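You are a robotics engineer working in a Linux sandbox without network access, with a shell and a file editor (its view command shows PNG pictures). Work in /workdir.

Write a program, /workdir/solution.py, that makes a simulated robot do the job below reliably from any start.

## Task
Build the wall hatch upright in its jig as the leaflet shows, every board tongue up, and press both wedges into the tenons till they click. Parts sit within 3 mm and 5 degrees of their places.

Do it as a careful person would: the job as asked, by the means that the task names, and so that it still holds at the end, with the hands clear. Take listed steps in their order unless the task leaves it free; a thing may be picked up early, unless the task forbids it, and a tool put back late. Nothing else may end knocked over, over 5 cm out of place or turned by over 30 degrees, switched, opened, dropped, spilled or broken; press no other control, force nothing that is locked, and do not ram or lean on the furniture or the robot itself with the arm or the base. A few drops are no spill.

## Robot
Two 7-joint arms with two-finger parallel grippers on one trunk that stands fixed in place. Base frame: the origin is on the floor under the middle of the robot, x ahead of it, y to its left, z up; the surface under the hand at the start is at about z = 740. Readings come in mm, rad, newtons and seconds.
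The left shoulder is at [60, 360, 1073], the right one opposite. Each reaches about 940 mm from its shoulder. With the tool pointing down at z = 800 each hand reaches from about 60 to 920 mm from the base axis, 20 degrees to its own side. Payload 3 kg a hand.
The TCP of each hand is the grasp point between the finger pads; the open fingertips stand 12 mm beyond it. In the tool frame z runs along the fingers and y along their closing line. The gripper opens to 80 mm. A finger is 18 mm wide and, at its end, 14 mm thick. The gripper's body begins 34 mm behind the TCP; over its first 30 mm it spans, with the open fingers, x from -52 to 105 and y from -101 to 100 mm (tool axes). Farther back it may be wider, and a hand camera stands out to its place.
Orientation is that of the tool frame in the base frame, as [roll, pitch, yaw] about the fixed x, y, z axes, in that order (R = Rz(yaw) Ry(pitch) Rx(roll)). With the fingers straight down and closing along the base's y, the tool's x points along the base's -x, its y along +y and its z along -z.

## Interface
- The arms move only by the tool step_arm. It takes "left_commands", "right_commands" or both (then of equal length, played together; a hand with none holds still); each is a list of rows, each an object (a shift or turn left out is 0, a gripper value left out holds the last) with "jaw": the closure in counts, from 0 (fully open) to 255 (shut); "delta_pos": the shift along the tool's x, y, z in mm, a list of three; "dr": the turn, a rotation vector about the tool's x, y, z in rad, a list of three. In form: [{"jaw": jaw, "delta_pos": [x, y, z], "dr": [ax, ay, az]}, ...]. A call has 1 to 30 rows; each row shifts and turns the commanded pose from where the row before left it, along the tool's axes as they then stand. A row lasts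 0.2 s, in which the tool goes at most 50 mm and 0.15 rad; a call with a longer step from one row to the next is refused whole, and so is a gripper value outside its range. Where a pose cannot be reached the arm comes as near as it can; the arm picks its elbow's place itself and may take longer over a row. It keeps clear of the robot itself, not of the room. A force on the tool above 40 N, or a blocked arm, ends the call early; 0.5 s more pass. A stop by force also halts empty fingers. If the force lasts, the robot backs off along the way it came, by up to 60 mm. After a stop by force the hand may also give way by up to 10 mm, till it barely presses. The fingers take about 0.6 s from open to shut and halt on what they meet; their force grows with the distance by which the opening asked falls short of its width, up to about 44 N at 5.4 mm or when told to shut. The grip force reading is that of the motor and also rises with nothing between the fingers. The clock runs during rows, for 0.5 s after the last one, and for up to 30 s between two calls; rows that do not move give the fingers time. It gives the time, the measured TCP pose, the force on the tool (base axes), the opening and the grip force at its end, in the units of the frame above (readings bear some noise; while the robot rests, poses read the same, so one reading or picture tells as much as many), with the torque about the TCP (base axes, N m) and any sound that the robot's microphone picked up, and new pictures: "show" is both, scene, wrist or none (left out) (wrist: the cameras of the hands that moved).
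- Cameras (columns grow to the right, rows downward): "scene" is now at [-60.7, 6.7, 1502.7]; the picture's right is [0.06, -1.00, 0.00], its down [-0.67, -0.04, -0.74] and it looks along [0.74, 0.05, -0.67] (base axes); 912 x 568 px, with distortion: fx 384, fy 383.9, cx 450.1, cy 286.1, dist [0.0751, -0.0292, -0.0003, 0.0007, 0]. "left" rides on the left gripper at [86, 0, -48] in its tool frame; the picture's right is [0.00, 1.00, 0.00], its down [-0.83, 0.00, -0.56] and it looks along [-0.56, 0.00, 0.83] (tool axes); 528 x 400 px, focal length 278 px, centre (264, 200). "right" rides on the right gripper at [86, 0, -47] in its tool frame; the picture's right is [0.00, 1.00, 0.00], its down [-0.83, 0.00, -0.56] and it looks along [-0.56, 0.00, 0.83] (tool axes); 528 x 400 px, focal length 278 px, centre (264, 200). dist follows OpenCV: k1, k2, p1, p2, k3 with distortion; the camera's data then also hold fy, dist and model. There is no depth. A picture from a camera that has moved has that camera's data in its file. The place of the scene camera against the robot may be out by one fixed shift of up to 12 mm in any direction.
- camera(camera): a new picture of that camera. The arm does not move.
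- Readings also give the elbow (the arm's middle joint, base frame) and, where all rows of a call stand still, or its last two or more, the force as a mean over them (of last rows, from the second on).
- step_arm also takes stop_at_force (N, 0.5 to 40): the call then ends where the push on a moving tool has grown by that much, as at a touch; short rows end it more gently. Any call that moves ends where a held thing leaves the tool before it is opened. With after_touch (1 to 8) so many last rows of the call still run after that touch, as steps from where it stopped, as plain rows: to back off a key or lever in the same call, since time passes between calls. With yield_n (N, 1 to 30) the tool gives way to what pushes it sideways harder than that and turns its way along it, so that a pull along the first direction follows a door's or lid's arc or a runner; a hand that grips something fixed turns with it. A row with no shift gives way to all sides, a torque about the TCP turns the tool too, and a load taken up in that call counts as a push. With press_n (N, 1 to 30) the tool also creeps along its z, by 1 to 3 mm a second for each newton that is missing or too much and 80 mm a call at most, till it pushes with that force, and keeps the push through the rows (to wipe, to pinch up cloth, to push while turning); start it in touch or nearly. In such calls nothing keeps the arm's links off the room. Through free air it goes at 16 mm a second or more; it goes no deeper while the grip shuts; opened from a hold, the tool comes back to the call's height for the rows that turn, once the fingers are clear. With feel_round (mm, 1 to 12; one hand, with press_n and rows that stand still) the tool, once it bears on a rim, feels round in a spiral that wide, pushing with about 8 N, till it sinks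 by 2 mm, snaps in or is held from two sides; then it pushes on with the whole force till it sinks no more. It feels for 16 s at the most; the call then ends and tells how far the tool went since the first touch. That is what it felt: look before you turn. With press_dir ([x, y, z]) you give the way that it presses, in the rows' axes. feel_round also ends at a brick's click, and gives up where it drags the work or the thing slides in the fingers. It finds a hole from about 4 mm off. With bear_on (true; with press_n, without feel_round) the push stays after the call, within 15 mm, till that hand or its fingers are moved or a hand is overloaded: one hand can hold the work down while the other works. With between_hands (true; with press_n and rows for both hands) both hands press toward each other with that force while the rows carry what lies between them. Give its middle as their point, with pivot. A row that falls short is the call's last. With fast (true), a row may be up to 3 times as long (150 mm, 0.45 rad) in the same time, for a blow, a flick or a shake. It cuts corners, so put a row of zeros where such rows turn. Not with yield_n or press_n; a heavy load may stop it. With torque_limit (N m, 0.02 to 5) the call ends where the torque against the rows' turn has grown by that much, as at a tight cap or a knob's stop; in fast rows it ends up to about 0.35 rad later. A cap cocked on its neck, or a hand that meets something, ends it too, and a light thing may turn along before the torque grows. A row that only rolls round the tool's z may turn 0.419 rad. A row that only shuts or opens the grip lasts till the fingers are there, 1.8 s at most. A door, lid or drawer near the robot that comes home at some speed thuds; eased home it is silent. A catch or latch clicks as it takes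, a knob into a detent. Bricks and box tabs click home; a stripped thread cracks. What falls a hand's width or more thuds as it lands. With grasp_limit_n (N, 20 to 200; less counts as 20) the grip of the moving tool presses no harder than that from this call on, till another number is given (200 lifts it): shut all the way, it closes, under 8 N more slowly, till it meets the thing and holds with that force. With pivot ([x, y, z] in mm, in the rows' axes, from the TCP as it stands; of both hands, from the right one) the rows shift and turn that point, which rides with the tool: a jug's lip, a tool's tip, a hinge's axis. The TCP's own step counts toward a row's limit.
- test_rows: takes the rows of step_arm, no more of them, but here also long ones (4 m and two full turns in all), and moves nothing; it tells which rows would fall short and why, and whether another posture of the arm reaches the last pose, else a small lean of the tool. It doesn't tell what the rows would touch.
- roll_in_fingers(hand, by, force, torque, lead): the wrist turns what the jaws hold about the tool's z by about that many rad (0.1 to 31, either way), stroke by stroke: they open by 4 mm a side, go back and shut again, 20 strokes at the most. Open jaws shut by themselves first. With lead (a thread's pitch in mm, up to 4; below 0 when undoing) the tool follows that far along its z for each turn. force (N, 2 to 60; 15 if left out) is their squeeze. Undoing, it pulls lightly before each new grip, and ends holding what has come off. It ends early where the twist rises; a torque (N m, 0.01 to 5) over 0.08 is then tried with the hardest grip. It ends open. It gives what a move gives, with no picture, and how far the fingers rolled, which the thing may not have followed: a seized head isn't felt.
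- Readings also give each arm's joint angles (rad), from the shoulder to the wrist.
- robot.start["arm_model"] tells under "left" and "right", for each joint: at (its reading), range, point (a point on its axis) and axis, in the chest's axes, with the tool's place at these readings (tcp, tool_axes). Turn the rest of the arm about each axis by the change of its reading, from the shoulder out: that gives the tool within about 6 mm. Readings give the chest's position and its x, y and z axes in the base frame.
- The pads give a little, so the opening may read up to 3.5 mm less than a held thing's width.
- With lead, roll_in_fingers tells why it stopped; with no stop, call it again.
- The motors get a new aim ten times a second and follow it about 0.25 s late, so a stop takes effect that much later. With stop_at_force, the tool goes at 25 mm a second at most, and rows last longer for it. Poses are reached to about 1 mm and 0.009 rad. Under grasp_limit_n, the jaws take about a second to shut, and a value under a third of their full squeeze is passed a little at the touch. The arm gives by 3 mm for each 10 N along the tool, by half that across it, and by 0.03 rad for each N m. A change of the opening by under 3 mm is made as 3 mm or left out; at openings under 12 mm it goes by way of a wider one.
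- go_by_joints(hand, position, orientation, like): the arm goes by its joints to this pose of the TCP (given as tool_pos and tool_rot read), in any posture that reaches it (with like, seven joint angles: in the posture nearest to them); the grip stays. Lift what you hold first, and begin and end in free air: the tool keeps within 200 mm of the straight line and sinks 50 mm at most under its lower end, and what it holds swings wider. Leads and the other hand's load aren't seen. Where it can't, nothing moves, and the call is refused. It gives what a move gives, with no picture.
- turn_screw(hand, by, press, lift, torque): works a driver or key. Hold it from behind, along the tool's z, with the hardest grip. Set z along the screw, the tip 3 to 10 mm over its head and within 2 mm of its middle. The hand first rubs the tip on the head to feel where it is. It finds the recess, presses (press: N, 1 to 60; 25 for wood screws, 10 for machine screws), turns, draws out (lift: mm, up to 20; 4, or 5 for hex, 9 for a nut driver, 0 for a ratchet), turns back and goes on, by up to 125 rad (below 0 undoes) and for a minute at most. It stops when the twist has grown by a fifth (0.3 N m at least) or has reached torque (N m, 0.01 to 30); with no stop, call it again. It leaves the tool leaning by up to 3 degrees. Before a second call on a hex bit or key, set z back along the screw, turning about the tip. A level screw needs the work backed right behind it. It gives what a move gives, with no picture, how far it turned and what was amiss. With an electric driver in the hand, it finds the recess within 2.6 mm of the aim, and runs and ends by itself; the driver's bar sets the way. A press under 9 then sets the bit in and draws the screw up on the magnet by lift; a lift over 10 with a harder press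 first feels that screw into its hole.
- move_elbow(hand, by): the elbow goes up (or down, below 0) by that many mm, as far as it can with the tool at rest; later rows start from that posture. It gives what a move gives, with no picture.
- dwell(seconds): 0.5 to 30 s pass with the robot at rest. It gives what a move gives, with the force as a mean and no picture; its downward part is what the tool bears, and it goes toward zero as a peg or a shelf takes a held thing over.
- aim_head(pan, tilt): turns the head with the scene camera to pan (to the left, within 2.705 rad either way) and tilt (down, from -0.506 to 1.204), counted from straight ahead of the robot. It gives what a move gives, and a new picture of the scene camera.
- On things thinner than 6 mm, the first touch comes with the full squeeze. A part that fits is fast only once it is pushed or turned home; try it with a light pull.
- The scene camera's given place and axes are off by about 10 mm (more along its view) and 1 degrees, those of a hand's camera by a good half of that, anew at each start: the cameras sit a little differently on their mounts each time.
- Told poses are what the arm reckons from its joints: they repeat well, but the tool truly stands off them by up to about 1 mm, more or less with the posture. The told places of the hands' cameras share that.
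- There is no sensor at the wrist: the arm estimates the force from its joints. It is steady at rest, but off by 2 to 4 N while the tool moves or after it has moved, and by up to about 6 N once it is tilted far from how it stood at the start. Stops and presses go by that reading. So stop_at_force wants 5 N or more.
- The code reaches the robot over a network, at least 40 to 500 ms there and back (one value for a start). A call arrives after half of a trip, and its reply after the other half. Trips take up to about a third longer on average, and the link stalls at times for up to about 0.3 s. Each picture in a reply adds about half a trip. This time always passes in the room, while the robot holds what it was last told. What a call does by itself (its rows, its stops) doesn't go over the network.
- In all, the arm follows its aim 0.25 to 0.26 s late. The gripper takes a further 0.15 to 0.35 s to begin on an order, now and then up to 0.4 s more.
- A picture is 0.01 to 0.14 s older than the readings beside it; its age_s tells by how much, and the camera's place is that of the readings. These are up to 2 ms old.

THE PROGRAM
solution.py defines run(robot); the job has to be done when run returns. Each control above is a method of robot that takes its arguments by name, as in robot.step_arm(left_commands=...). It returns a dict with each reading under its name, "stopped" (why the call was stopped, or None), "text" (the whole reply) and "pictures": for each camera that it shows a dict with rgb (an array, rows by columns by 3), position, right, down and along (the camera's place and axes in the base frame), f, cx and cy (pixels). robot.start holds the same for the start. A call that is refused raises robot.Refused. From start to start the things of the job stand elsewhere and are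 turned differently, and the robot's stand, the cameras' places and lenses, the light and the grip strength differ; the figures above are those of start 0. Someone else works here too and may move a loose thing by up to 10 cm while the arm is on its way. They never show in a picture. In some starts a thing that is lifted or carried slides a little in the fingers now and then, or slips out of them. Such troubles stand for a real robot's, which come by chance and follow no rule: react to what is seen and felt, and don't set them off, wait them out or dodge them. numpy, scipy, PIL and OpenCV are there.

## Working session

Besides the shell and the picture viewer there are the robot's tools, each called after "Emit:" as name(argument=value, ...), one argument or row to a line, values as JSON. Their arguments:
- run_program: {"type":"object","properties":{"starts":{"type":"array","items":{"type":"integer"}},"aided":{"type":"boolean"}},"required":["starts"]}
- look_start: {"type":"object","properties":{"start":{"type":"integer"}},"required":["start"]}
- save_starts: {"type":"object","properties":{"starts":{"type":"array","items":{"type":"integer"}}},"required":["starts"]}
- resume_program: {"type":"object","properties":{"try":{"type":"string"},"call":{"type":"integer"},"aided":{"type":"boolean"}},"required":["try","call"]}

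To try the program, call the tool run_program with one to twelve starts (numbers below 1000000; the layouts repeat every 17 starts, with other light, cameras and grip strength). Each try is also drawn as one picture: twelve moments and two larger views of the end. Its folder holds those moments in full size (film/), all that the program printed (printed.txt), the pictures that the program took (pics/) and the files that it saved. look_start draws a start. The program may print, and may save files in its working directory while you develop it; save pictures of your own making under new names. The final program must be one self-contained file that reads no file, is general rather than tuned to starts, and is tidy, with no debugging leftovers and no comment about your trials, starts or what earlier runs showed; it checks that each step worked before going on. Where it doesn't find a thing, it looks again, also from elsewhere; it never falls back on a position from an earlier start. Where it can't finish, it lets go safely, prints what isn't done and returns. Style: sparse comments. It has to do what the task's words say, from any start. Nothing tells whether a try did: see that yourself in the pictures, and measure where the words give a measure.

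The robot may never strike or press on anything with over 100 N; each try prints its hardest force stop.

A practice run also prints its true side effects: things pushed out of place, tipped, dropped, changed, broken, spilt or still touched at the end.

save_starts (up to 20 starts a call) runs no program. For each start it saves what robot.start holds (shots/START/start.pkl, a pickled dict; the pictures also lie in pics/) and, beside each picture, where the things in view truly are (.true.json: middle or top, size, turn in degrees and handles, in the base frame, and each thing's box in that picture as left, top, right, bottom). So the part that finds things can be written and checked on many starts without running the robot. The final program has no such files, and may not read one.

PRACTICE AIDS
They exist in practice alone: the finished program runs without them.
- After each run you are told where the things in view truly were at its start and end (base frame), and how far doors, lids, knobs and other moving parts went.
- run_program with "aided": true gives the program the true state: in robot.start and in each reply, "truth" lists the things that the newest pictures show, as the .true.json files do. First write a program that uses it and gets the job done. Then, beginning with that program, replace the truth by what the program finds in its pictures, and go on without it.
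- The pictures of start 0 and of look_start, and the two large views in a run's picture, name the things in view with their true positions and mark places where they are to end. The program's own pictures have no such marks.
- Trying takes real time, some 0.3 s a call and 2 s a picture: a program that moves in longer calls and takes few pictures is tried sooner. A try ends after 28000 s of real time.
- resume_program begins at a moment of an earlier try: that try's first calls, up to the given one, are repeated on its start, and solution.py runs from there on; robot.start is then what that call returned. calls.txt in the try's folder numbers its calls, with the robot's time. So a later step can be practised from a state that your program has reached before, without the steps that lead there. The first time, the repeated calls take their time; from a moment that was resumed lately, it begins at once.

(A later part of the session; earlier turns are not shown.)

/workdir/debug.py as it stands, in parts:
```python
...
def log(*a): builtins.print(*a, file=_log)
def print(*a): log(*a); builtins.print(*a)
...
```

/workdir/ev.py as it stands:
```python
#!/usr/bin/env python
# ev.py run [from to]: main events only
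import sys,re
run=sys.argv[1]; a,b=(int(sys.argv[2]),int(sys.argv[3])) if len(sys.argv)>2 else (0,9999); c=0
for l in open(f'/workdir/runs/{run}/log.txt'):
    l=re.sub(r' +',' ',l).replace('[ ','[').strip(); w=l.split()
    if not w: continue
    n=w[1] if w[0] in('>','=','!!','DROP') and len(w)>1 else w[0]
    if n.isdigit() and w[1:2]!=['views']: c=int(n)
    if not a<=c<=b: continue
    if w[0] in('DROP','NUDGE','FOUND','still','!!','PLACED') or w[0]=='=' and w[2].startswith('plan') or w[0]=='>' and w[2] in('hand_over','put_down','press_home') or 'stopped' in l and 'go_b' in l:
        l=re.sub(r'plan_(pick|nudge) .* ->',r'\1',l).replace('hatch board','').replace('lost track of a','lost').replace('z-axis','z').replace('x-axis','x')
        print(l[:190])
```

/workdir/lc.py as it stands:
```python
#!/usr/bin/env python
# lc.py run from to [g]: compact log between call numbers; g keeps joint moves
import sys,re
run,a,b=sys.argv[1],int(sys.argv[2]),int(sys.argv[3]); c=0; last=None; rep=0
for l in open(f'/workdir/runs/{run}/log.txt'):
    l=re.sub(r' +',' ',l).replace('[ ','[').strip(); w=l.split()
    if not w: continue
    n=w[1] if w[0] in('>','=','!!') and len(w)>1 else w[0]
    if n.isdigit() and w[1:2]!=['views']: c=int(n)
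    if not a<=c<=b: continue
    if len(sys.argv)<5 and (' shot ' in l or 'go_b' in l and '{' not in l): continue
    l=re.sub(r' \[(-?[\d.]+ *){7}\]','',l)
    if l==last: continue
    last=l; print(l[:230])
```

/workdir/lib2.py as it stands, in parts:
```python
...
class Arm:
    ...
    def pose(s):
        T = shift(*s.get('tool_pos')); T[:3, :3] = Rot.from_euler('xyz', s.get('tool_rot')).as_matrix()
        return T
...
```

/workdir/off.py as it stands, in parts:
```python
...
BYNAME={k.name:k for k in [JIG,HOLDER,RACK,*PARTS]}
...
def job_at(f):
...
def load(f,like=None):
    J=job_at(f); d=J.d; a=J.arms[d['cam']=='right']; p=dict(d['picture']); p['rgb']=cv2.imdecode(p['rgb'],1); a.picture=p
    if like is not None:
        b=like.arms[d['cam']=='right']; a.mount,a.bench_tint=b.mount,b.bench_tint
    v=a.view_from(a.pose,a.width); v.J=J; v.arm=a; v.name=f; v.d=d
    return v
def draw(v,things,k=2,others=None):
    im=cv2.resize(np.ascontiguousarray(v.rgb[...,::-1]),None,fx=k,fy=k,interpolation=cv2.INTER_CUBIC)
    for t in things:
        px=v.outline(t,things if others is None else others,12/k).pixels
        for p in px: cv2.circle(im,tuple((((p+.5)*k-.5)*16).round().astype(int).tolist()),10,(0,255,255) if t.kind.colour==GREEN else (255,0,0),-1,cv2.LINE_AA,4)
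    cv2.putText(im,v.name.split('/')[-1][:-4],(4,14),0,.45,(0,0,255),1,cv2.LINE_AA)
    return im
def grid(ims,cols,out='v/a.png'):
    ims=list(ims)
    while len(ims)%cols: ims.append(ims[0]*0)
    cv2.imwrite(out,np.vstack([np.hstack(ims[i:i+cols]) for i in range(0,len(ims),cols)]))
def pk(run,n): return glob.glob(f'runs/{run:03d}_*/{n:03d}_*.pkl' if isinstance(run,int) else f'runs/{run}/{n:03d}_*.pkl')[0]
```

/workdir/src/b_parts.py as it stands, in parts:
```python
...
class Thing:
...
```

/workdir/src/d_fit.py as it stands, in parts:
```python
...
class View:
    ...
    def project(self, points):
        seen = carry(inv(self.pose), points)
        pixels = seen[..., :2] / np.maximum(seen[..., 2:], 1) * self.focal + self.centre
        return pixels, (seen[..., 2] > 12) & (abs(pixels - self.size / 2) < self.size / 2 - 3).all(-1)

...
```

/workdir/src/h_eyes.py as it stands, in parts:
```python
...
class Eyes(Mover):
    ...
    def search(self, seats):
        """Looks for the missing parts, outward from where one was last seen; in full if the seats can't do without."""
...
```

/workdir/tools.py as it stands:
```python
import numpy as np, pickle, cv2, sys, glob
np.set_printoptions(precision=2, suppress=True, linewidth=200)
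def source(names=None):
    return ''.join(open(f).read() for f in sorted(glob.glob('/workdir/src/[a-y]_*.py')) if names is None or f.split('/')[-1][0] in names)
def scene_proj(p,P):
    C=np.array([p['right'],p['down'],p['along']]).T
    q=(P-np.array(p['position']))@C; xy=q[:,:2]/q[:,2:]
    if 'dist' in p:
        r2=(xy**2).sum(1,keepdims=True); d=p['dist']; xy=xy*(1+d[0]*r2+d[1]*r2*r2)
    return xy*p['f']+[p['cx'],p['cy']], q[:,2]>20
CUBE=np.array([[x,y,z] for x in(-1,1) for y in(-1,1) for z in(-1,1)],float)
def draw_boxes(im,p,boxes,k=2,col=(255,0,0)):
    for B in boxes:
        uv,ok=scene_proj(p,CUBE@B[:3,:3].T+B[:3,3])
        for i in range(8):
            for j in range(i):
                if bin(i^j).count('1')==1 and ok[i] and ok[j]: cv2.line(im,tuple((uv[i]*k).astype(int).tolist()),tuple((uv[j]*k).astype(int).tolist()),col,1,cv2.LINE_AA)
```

```bash
cd /workdir && ./lc.py 023_start11 520 580 | cut -c1-250 | grep -v "views wedge.*nan nan"; ./ev.py 023_start11 580 2000 | grep -v None | cut -c1-150 | head -12
```

```text
1 views wedge[659.7 -25.1 764.8] E(35 0.71 0.68 1.00)
521 900.5 r step [659.7, -24.8, 840.2] w 22.2 [-1.2, 1.8, 0.0]
522 903.5 r step [659.9, -25.7, 785.2] w 22.2 [-0.6, 2.0, 1.0]
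523 904.7 r step [660.0, -25.7, 785.3] w 12.3 [-0.5, 2.0, 1.1]
524 906.4 r step [659.6, -25.3, 839.8] w 12.3 [-0.9, 0.2, -0.2]
> 524 measure right [] {}
1 views wedge[659.4 -25.5 820. ] E(57 0.79 0.76 1.00)
in hand change wedge[659.4 -25.5 820. ] 0.1s
truth tenon wedge [660.0, -25.0, 820.0] -90.0 1
> 525 insert right right wedge . [0. 0. 0.] 6
DROP 525 wedge[658.4 -6.9 829.8]
!! 525 insert Lost lost track of a wedge
> 525 search [left wedge right wedge]
> 525 look_round 330
527 915.4 l step [618.4, 166.8, 922.8] w 79.6 [7.2, 0.3, 0.4]
537 933.7 r step [641.2, -194.0, 911.3] w 80.0 [-3.1, 4.8, 0.7]
6 views wedge[659.9 24.8 764.6] E(104 0.67 0.70 0.98)
6 views wedge[659.5 -25.7 765.4] E(-3 0.29 0.21 0.00)
6 views wedge[724.8 -14.7 754.5] E(154 0.64 0.58 0.99)
6 views wedge[724.6 -14.7 755. ] E(130 0.56 0.60 0.96)
6 views wedge[726. -15.5 751.3] E(63 0.34 0.46 0.77)
6 views wedge[724.9 -14.5 754.1] E(160 0.64 0.67 0.99)
FOUND wedge[724.9 -14.5 754.1] span up ('tenon wedge', [725.0, -14.0, 754.0], -98.0, 117)
= 543 plan_pick [wedge[724.9 -14.5 754.1]] [left wedge right wedge] 1.0 -> [wedge[724.9 -14.5 754.1] right 66 0 ..5]
> 543 grasp wedge[724.9 -14.5 754.1] right 66 0 . 9
545 948.6 r step [710.1, -12.6, 816.0] w 17.1 [0.2, 0.3, 0.9]
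> 545 check_pick right wedge[724.9 -14.5 754.1]
1 views wedge[725.1 -14.1 754.2] E(52 0.67 0.73 1.00)
547 949.7 r step [710.1, -12.6, 816.0] w 17.1 [0.0, 0.5, 0.9]
548 952.6 r step [710.3, -12.3, 760.7] w 17.1 [-1.2, 0.2, 0.6]
549 953.8 r step [710.3, -12.2, 760.7] w 6.9 [-1.1, 0.1, 0.5]
550 955.7 r step [710.4, -12.7, 816.2] w 6.9 [-0.7, 0.1, 0.3]
> 550 measure right [] {}
2 views wedge[725. -14.7 809.9] E(33 0.81 0.61 0.78)
in hand change wedge[725. -14.7 809.9] 0.3s
truth tenon wedge [725.0, -15.0, 810.0] -98.0 117
> 554 insert right left wedge . [0. 0. 0.] 6
> 557 measure right [[stile[785.3 111.6 895. ] grooved rail[785.3 -0.4 1020.5]] 0.8] {}
3 views wedge[783.2 116.4 1072.3] E(14 0.55 0.15 0.82)
3 views wedge[784.8 115.4 1080.8] E(69 0.53 0.60 0.96)
in hand change wedge[784.8 115.4 1080.8] 3.5s
truth tenon wedge [784.0, 117.0, 1086.0] 90.0 9
565 980.1 r step [773.0, 116.7, 1078.6] w 5.4 [-1.5, 1.8, 0.0]
566 981.4 r step [773.1, 116.3, 1064.6] w 5.4 [-1.6, 1.1, 0.3]
567 982.8 r step [774.0, 116.9, 1054.1] w 5.4 [-2.0, 0.8, 8.0]
= 567 lower right 1048.5 9 -> 5.6
568 999.6 r step [775.6, 116.3, 1050.1] w 5.2 [-1.1, 1.2, 9.2] {'the right tool went since the first touch': [1.5, -0.6, -4.2]}
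569 1000.6 r step [775.6, 116.4, 1050.1] w 5.2 [-1.1, 1.4, 9.9]
= 569 lower right 1048.5 9 -> 1.6
570 1001.5 r step [775.5, 116.3, 1050.1] w 5.2 [-1.1, 1.5, 12.3]
= 570 lower right 1046.5 16 -> 3.6
= 570 enter right left wedge 1040.5 6 -> True
571 1003.1 r step [775.4, 116.2, 1049.6] w 17.2 [-1.4, 1.0, 0.1] {'heard': 'thud'}
572 1004.3 r step [731.1, 115.2, 1029.1] w 17.2 [-0.5, 0.9, 1.0]
> 572 confirm left wedge wedge[785.2 115.8 1036.4] left
> 572 locate_seated wedge[785.2 115.8 1036.4] [stile[785.2 111.8 894.9] grooved rail[785.3 -0.1 1020.4]] left 1
1 views wedge[784.8 115.6 1033.5] E(-5 0.13 nan 0.53)
3 views wedge[784.7 115.7 1033.1] E(-4 0.15 0.26 0.69)
!! 577 locate_seated Lost lost track of a wedge
> 577 search [left wedge right wedge]
> 577 look_round 330
still missing ['wedge'] [('tenon wedge', [938.0, 117.0, 747.0], 90.0, 90), ('leaflet', [1100.0, 310.0, 873.0], -81.0, 0)]
FOUND wedge[937.6 117.3 747. ] span [1. 0. -0.02] up [-1. -0. -0.02] ('tenon wedge', [938.0, 117.0, 747.0], 90.0, 90)
= 623 pick [wedge[659.6 24.3 764.7] left 0 0 ..5]
> 658 press_home wedge[785.2 115.2 1037.3] [0. 0. 0.] 1.0
PLACED left wedge [-0.2 0.2 1. 0.1 0. 0.2] cpu 236
FOUND wedge[938.1 116.4 746.5] span [1. 0. -0.02] up [-1. -0. -0.02] ('tenon wedge', [938.0, 117.0, 747.0], 90.0, 90)
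FOUND wedge[938.5 116.2 745.5] span [1. 0.01 -0.01] up [-1. -0. -0.01] ('tenon wedge', [938.0, 117.0, 747.0], 90.0, 90)
FOUND wedge[938.3 116.4 746. ] span [1. 0.02 -0.01] up [1. 0. -0.01] ('tenon wedge', [938.0, 117.0, 747.0], 90.0, 90)
FOUND wedge[939. 115.8 744.8] span [1. 0.02 0.01] up [-1. -0. 0.01] ('tenon wedge', [938.0, 117.0, 747.0], 90.0, 90)
FOUND wedge[937.8 117.1 747.3] span [1. 0.01 -0.01] up [-1. -0. -0.01] ('tenon wedge', [938.0, 117.0, 747.0], 90.0, 90)
FOUND wedge[938. 116.8 746.1] span [1. 0.03 0.09] up [-1. -0. 0.09] ('tenon wedge', [938.0, 117.0, 747.0], 90.0, 90)
FOUND wedge[937.9 116.8 746.5] span [1. -0.01 -0.04] up [1. 0. -0.04] ('tenon wedge', [938.0, 117.0, 747.0], 90.0, 90)
```

```bash
cd /workdir && ./lc.py 023_start6 669 716 | cut -c1-230 | grep -v "views wedge.*nan nan"
```

```text
6 views wedge[653.4 3.6 762.5] E(109 0.56 0.54 0.97)
6 views wedge[659. 23.8 765.5] E(-37 0.23 0.02 0.05)
6 views wedge[659.6 -25.5 765.5] E(7 0.32 0.28 0.06)
6 views wedge[709. -5.2 742.5] E(150 0.59 0.65 1.00)
6 views wedge[708.9 -5.2 742.5] E(148 0.58 0.66 0.98)
6 views wedge[709.7 -5. 742.5] E(120 0.55 0.57 0.99)
6 views wedge[708.7 -3.8 743. ] E(128 0.57 0.55 0.98)
6 views wedge[709. -5.2 742.4] E(148 0.58 0.64 1.00)
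FOUND wedge[709. -5.2 742.4] span up ('tenon wedge', [710.0, -6.0, 743.0], 104.0, 85)
= 669 plan_pick [wedge[653.4 3.6 762.5] wedge[709. -5.2 742.4]] [left wedge right wedge] 1.0 -> [wedge[653.4 3.6 762.5] right 93 0 ..5]
> 669 grasp wedge[653.4 3.6 762.5] right 93 0 . 9
671 1453.9 r step [652.8, 16.0, 826.3] w 21.8 [0.4, -1.3, 2.4]
> 671 check_pick right wedge[653.4 3.6 762.5]
1 views wedge[654.2 3.1 762.4] E(42 0.75 0.54 1.00)
673 1455.9 r step [654.0, 15.0, 826.4] w 21.8 [0.2, -0.4, 1.9]
674 1459.1 r step [654.0, 15.0, 772.1] w 21.8 [0.1, 0.4, 1.1]
675 1460.4 r step [654.2, 14.8, 772.7] w 12.2 [-0.2, -0.7, 1.2]
676 1462.5 r step [654.2, 14.7, 827.1] w 12.2 [-0.2, -0.1, -0.6]
> 676 measure right [] {}
1 views wedge[654.4 2.4 821.1] E(10 0.67 0.28 1.00)
1 views wedge[654.4 -5.7 823.5] E(44 0.64 0.62 1.00)
in hand change wedge[654.4 -5.7 823.5] 0.4s
truth tenon wedge [654.0, 0.0, 823.0] -20.0 85
> 677 insert right right wedge . [0. 0. 0.] 0
> 680 measure right [[stile[785.5 -112.3 894.5] grooved rail[785.4 -0.3 1020. ]] 0.8] {}
3 views wedge[785.6 -116.7 1076.9] E(33 0.51 0.38 0.98)
3 views wedge[787.4 -132. 1090.5] E(9 nan 0.32 0.47)
3 views wedge[788.1 -135.8 1089.5] E(6 nan 0.38 0.67)
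3 views wedge[787.6 -129. 1088.9] E(13 0.22 0.40 0.46)
in hand change wedge[785.6 -116.7 1076.9] 4.6s
truth tenon wedge [785.0, -116.0, 1079.0] 87.0 177
689 1491.5 r step [785.7, -123.7, 1090.8] w 12.2 [-1.0, -0.6, -0.7]
690 1493.2 r step [786.1, -122.9, 1076.2] w 12.2 [-1.5, 0.6, 0.0]
691 1495.0 r step [785.9, -122.9, 1069.8] w 12.2 [-1.0, 1.0, -0.4] {'stopped in row 2 (right hand)': "the force on the tool changed by as much as was asked; the commanded pose now lies on the row's line, as far along as the tool g
= 691 lower right 1060.5 9 -> 9.3
692 1512.5 r step [785.7, -119.9, 1069.4] w 12.2 [-2.2, -1.9, 7.6] {'the right tool went since the first touch': [-0.1, 2.6, -0.4]}
693 1513.9 r step [786.5, -119.8, 1069.0] w 12.0 [-0.9, -0.5, -0.4] {'stopped in row 2 (right hand)': "the force on the tool changed by as much as was asked; the commanded pose now lies on the row's line, as far along as the tool 
= 693 lower right 1060.5 9 -> 8.5
= 693 enter right right wedge 1052.5 0 -> False
694 1515.2 r step [786.5, -119.9, 1076.0] w 12.0 [-0.4, -0.2, -1.4]
695 1516.5 r step [785.9, -123.3, 1090.3] w 12.0 [-0.2, 0.1, -1.3]
> 695 measure right [] {}
2 views wedge[784.6 -115.8 1075.9] E(24 0.52 0.43 1.00)
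in hand change wedge[784.6 -115.8 1075.9] 0.1s
truth tenon wedge [785.0, -116.0, 1079.0] 92.0 168
> 697 insert right right wedge . [0. 0. 0.] 6
> 700 measure right [[stile[785.2 -112.4 894.4] grooved rail[785.2 -0.4 1019.7]] 0.8] {}
3 views wedge[786.2 -116.8 1075.5] E(30 0.52 0.50 0.95)
in hand change wedge[786.2 -116.8 1075.5] 5.0s
truth tenon wedge [786.0, -117.0, 1076.0] 92.0 168
710 1547.3 r step [785.7, -122.8, 1086.4] w 12.0 [0.1, -0.1, -0.4]
711 1548.9 r step [785.7, -123.0, 1072.5] w 12.0 [0.0, 1.0, 1.0]
712 1550.6 r step [785.8, -123.0, 1067.6] w 12.2 [0.5, 0.7, 1.1] {'stopped in row 2 (right hand)': "the force on the tool changed by as much as was asked; the commanded pose now lies on the row's line, as far along as the tool got
= 712 lower right 1056.7 9 -> 10.9
713 1568.0 r step [785.2, -119.8, 1066.9] w 12.2 [-1.0, -0.7, 7.5] {'the right tool went since the first touch': [-0.3, 3.1, -0.3]}
714 1569.4 r step [785.5, -120.0, 1066.8] w 12.2 [-0.9, 0.7, 1.5] {'stopped in row 2 (right hand)': "the force on the tool changed by as much as was asked; the commanded pose now lies on the row's line, as far along as the tool go
= 714 lower right 1056.7 9 -> 10.1
= 714 enter right right wedge 1048.7 6 -> False
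715 1570.7 r step [785.7, -120.0, 1071.8] w 12.2 [-1.2, 1.3, -1.1]
716 1572.0 r step [786.9, -123.3, 1086.2] w 12.2 [-1.0, 1.8, -0.1]
> 716 measure right [] {}
```

```bash
cd /workdir && export OMP_NUM_THREADS=1 OPENBLAS_NUM_THREADS=1; ls runs/023_start11/5[5-7]?_*.pkl; cat > t34.py <<'EOF'
from off import *
run=sys.argv[1]; ns=[int(a) for a in sys.argv[3:]]; J=job_at(pk(run,int(sys.argv[2]))); w=next(a.load for a in J.arms if a.load)
ims=[]
for n in ns:
    v=load(pk(run,n)); arm=next(a for a in v.J.arms if a.load); grip=next(a.grip for a in J.arms if a.load); t=Thing(w.kind,arm.pose@inv(grip))
    k=5; im=draw(v,[t],k,[t]); c=(v.project(t.middle)[0]*k).astype(int); x,y=np.clip(c-240,0,np.array(im.shape[1::-1])-480); ims.append(im[y:y+480,x:x+480])
grid(ims,3)
EOF
```

```text
runs/023_start11/551_right.pkl
runs/023_start11/554_left.pkl
runs/023_start11/558_right.pkl
runs/023_start11/561_left.pkl
runs/023_start11/564_left.pkl
runs/023_start11/574_left.pkl
runs/023_start11/575_left.pkl
runs/023_start11/577_left.pkl
```

```bash
cd /workdir && export OMP_NUM_THREADS=1 OPENBLAS_NUM_THREADS=1; python t34.py 023_start11 564 551 554 558 561 564
```

```text
(no output)
```

View /workdir/v/a.png

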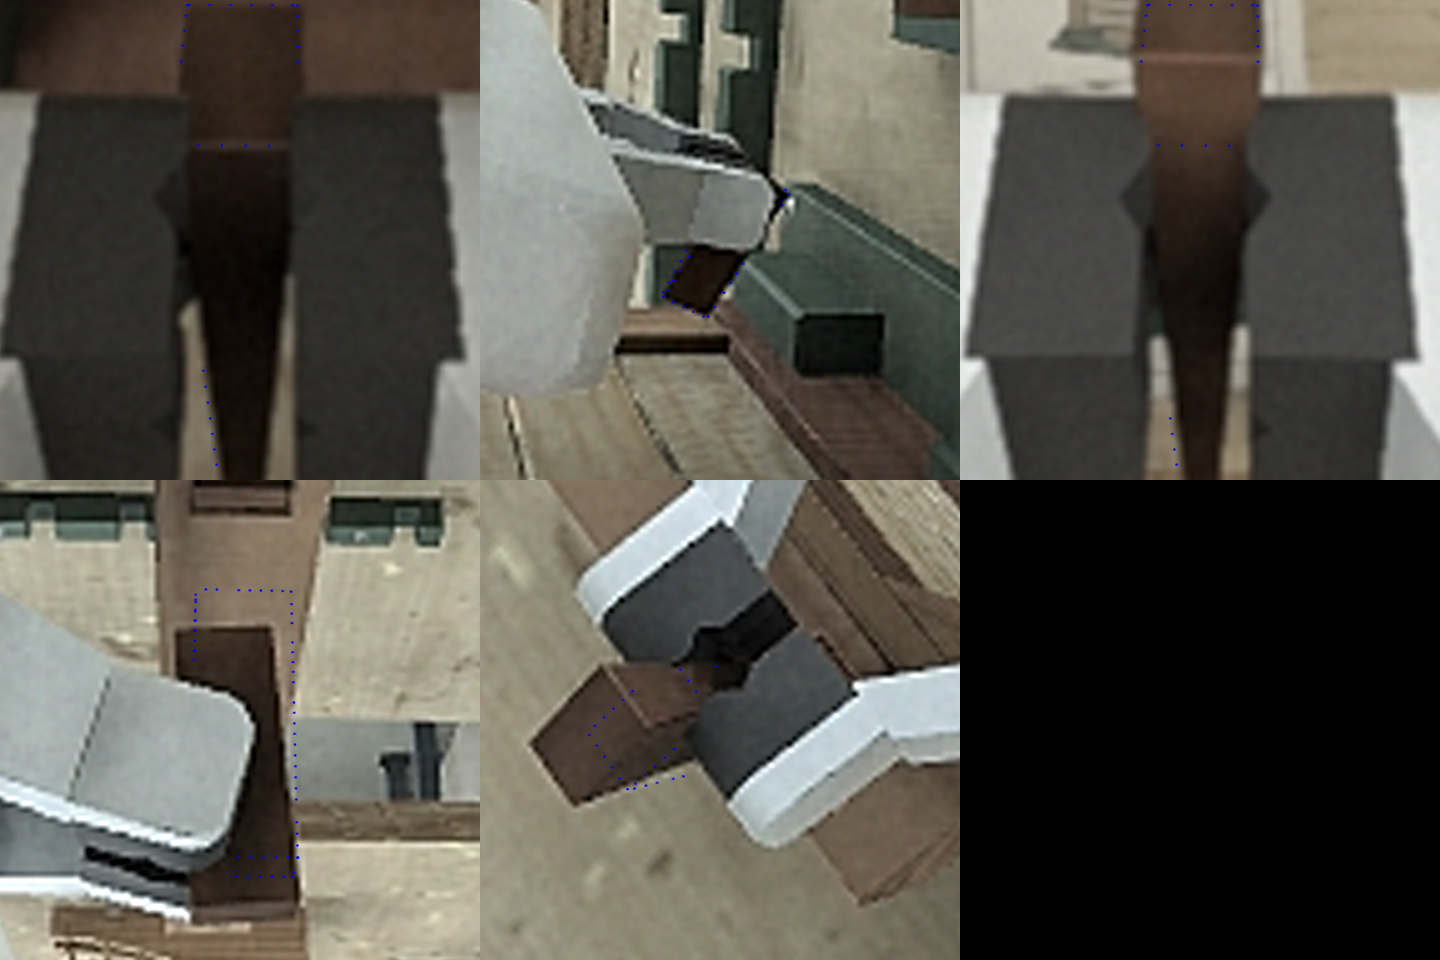

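```bash
cd /workdir && export OMP_NUM_THREADS=1 OPENBLAS_NUM_THREADS=1; cat > wp.py <<'EOF'
from off import *
import re
for f in sorted(glob.glob(f'runs/{sys.argv[1]}*/log.txt')):
    L=[re.sub(r' +',' ',l).replace('[ ','[').strip() for l in open(f)]
    for i,l in enumerate(L):
        m=re.match(r'> (\d+) grasp (.*?)\[(.*?)\] (\w+) (\d+) (-?\d+) . (\d)',l)
        if not m or (m[2]!='wedge')==(len(sys.argv)<3): continue
        K=BYNAME[m[2]]; g=int(m[5]); G=K.grips[g]; out=[]; ws=[]
        for k in L[i+1:]:
            if re.match(r'> \d+ (grasp|search)',k): break
            w=re.search(r'step \[.*?\] w ([\d.]+)',k)
            if w and len(ws)<5: ws.append(w[1]+('!' if 'stopped' in k else ''))
            if k.startswith(('DROP','PLACED')): out.append(k.split()[0])
            if k.startswith('!!'): out.append(k[3:40])
            if re.match(r'> \d+ (hand_over|put_down|press_home|insert)',k): out.append(k.split()[2])
        if len(sys.argv)<3 and abs(G[2,2])>.9 and out==['insert','PLACED']: continue
        if len(sys.argv)>2 and not any('grasp' in o or 'check' in o for o in out): continue
        print(f.split('/')[1][9:],m[1],m[2][:6],np.array(m[3].split(),float).round().astype(int).tolist(),m[4][0],'w',K.widths[g],'d',K.depths[g],'z',G[:3,2].round(1),'tilt',m[6],'sl',m[7],ws[2:],*out)
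EOF
python wp.py 023 | cut -c1-220; python wp.py 023 x | cut -c1-200
```

```text
0 571 wedge [659, -24, 765] r w 13.0 d 12.0 z [ 0.   0.2 -1. ] tilt 0 sl 9 ['22.2', '12.3', '12.3'] insert DROP 582 insert Lost lost track of a wedge
0 634 wedge [660, -23, 765] r w 13.0 d 12.0 z [ 0.   0.2 -1. ] tilt 0 sl 9 ['22.0', '12.3', '12.3'] insert DROP 645 insert Lost lost track of a wedge
0 667 wedge [658, -79, 743] r w 13.0 d 5.5 z [ 0.   1.  -0.1] tilt 0 sl 5 ['17.7!', '17.7'] 673 grasp Lost lost track of a wedge
0 725 wedge [661, -77, 742] r w 13.0 d 4.5 z [ 0.   1.  -0.1] tilt 0 sl 5 ['17.3', '12.0', '12.0'] insert DROP 734 insert Lost lost track of a wedge
0 776 wedge [660, -102, 743] r w 13.0 d 5.5 z [ 0.  -1.  -0.1] tilt 0 sl 9 ['21.9', '12.0', '12.0'] insert press_home PLACED
11 513 wedge [660, -25, 765] r w 13.0 d 12.0 z [ 0.   0.2 -1. ] tilt 0 sl 9 ['22.2', '12.3', '12.3'] insert DROP 525 insert Lost lost track of a wedge
11 543 wedge [725, -14, 754] r w 7.5 d 8.0 z [-1.   0.   0.3] tilt 0 sl 9 ['17.1', '6.9', '6.9'] insert 577 locate_seated Lost lost track of 
11 623 wedge [660, 24, 765] l w 13.0 d 12.0 z [ 0.  -0.3 -0.9] tilt 0 sl 9 ['22.3', '12.2', '12.2'] insert press_home PLACED
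12 614 wedge [660, 24, 765] l w 13.0 d 12.0 z [ 0.  -0.2 -1. ] tilt 0 sl 9 ['22.0', '12.4', '12.4'] insert DROP 623 insert Lost lost track of a wedge
12 643 wedge [660, -26, 765] l w 13.0 d 12.0 z [ 0.   0.3 -0.9] tilt 0 sl 9 ['22.0', '12.4', '12.4'] insert press_home PLACED
12 688 wedge [589, 55, 746] l w 7.5 d 11.0 z [1. 0. 0.] tilt 0 sl 9 ['16.9', '7.2', '7.2'] insert DROP 698 insert Lost lost track of a wedge
12 713 wedge [708, 98, 746] l w 7.5 d 8.0 z [-0.9  0.  -0.5] tilt 0 sl 9 ['16.7', '6.7', '6.7'] hand_over 725 hand_over Trouble no way to pass  hand_over 726 hand_over Trouble no way to pass  hand_over 727 hand_over Trou
12 746 wedge [715, 355, 746] l w 7.5 d 11.0 z [-1.   0.   0.3] tilt 0 sl 9 ['16.6', '7.4', '7.4'] insert press_home PLACED
13 577 wedge [660, 25, 765] l w 13.0 d 12.0 z [ 0.  -0.2 -1. ] tilt 0 sl 9 ['21.6', '12.2', '12.2'] insert DROP 589 insert Lost lost track of a wedge
13 605 wedge [658, 20, 779] l w 13.0 d 12.0 z [ 0.   0.2 -1. ] tilt 0 sl 9 ['22.1', '12.2', '12.2'] insert DROP 614 insert Lost lost track of a wedge
13 793 wedge [697, 55, 747] l w 7.5 d 8.0 z [1.  0.  0.3] tilt 0 sl 9 ['16.6', '6.9', '6.9'] insert DROP 806 insert Lost lost track of a wedge
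13 901 wedge [708, 78, 743] l w 13.0 d 4.5 z [ 0.  -1.   0.1] tilt 0 sl 5 ['18.2!', '18.2'] 909 grasp Lost lost track of a wedge
13 955 wedge [702, 71, 743] l w 13.0 d 3.5 z [ 0.  -1.   0.3] tilt 0 sl 9 ['22.3', '12.0', '12.0'] insert press_home PLACED
3 636 wedge [660, 24, 765] l w 13.0 d 12.0 z [ 0.  -0.2 -1. ] tilt 0 sl 9 ['22.0', '12.6', '12.6'] insert DROP 648 insert Lost lost track of a wedge
3 690 wedge [622, 11, 746] l w 7.5 d 11.0 z [-1.  0.  0.] tilt 0 sl 9 ['16.6', '7.6', '7.6'] insert DROP 703 insert Lost lost track of a wedge
3 725 wedge [610, 74, 743] r w 13.0 d 4.5 z [ 0.   1.  -0.1] tilt 0 sl 9 ['22.0', '0.0', '22.0'] 734 grasp Lost lost track of a wedge
3 770 wedge [606, 13, 743] r w 13.0 d 5.5 z [ 0.   1.  -0.1] tilt 0 sl 9 ['22.3', '12.2', '12.2'] insert press_home PLACED
6 548 wedge [661, 25, 765] l w 13.0 d 12.0 z [ 0.  -0.2 -1. ] tilt 0 sl 9 ['21.6', '12.3', '12.3'] insert DROP 560 insert Lost lost track of a wedge
6 578 wedge [660, -25, 765] r w 13.0 d 12.0 z [ 0.  -0.3 -0.9] tilt 0 sl 9 ['22.3', '12.3', '12.3'] insert 593 insert Lost lost track of a wedge
6 669 wedge [653, 4, 762] r w 13.0 d 4.5 z [0.  1.  0.3] tilt 0 sl 9 ['21.8', '12.2', '12.2'] insert insert insert insert put_down
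6 767 wedge [796, -485, 743] r w 13.0 d 5.5 z [ 0.  -1.  -0.1] tilt 0 sl 9 ['22.5', '12.0', '12.0'] insert 778 insert Lost lost track of a wedge
6 1153 wedge [686, -96, 748] l w 7.5 d 8.0 z [ 0.9  0.  -0.5] tilt 7 sl 9 ['19.8', '6.6', '6.6'] insert can not make out the wedge in the lef can not make out the wedge in the lef insert can not make out the wedge in the
6 1247 wedge [765, 320, 747] l w 7.5 d 11.0 z [-0.9  0.  -0.5] tilt 0 sl 9 ['16.3', '0.0', '16.9'] 1256 grasp Lost lost track of a wedge
6 1266 wedge [776, 390, 747] l w 7.5 d 8.0 z [-1.   0.  -0.3] tilt 0 sl 9 ['16.3', '7.0', '7.0'] insert 1302 locate_seated Lost lost track of
6 1323 wedge [616, 111, 747] r w 7.5 d 8.0 z [-1.  0.  0.] tilt 0 sl 9 ['16.5', '7.3', '7.3'] insert press_home PLACED
6 1489 wedge [685, -170, 742] l w 13.0 d 4.5 z [ 0.  -1.  -0.3] tilt 0 sl 9 ['21.8', '12.0', '12.0'] insert DROP 1501 insert Lost lost track of a wedg
6 1516 wedge [687, -113, 743] l w 13.0 d 4.5 z [ 0.  -1.  -0.1] tilt 0 sl 9 ['21.8', '12.0', '12.0'] insert press_home PLACED
7 662 wedge [660, 25, 764] l w 13.0 d 12.0 z [ 0.  -0.2 -1. ] tilt 0 sl 9 ['21.6', '12.4', '12.4'] insert press_home PLACED
7 710 wedge [660, -25, 765] r w 13.0 d 12.0 z [ 0.   0.2 -1. ] tilt 0 sl 9 ['22.2', '12.4', '12.4'] insert DROP 721 insert Lost lost track of a wedge
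7 740 wedge [698, 16, 746] r w 7.5 d 8.0 z [1.  0.  0.3] tilt 0 sl 9 ['16.6', '7.2', '7.2'] insert DROP 749 insert Lost lost track of a wedge
7 894 wedge [655, 126, 743] r w 13.0 d 5.5 z [ 0.   1.  -0.1] tilt 0 sl 9 ['22.0', '12.0', '12.0'] insert press_home PLACED
9 644 wedge [661, -25, 765] r w 13.0 d 12.0 z [ 0.   0.2 -1. ] tilt 0 sl 9 ['21.9', '12.4', '12.4'] insert DROP 656 insert Lost lost track of a wedge
9 680 wedge [660, 24, 765] r w 13.0 d 12.0 z [ 0.   0.2 -1. ] tilt 0 sl 9 ['21.6', '12.4', '12.4'] insert DROP 688 insert Lost lost track of a wedge
9 737 wedge [644, 82, 747] l w 7.5 d 11.0 z [1. 0. 0.] tilt 0 sl 9 ['16.6!', '16.6'] 749 grasp Lost lost track of a wedge
9 763 wedge [644, 82, 747] l w 7.5 d 11.0 z [1. 0. 0.] tilt 0 sl 9 ['16.8', '17.0'] 772 grasp Lost lost track of a wedge
9 788 wedge [645, 82, 746] r w 7.5 d 11.0 z [-1.  0.  0.] tilt 0 sl 9 ['16.6', '16.1'] 794 grasp Lost lost track of a wedge
9 841 wedge [646, 91, 743] r w 13.0 d 5.5 z [ 0.   1.  -0.1] tilt 0 sl 9 ['21.9', '12.2', '12.2'] insert DROP 849 insert Lost lost track of a wedge
9 870 wedge [624, 102, 742] r w 13.0 d 5.5 z [ 0.  -1.  -0.1] tilt 0 sl 9 ['21.9', '12.4', '12.4'] insert press_home PLACED
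11 199 pale b [645, -305, 767] r w 12.0 d 22.0 z [ 0.  -0.3 -1. ] tilt 0 sl 9 ['20.4', '11.4', '0.0!'] 211 grasp Lost lost track of a pale b
7 255 pale b [645, -305, 767] r w 12.0 d 22.0 z [ 0.  -0.3 -1. ] tilt 0 sl 9 ['20.4', '11.4', '0.0!'] 262 grasp Lost lost track of a pale b
9 498 pale b [765, -311, 771] r w 41.5 d 16.0 z [-1.  0.  0.] tilt 0 sl 9 [] 503 check_pick Lost lost track of a p
```

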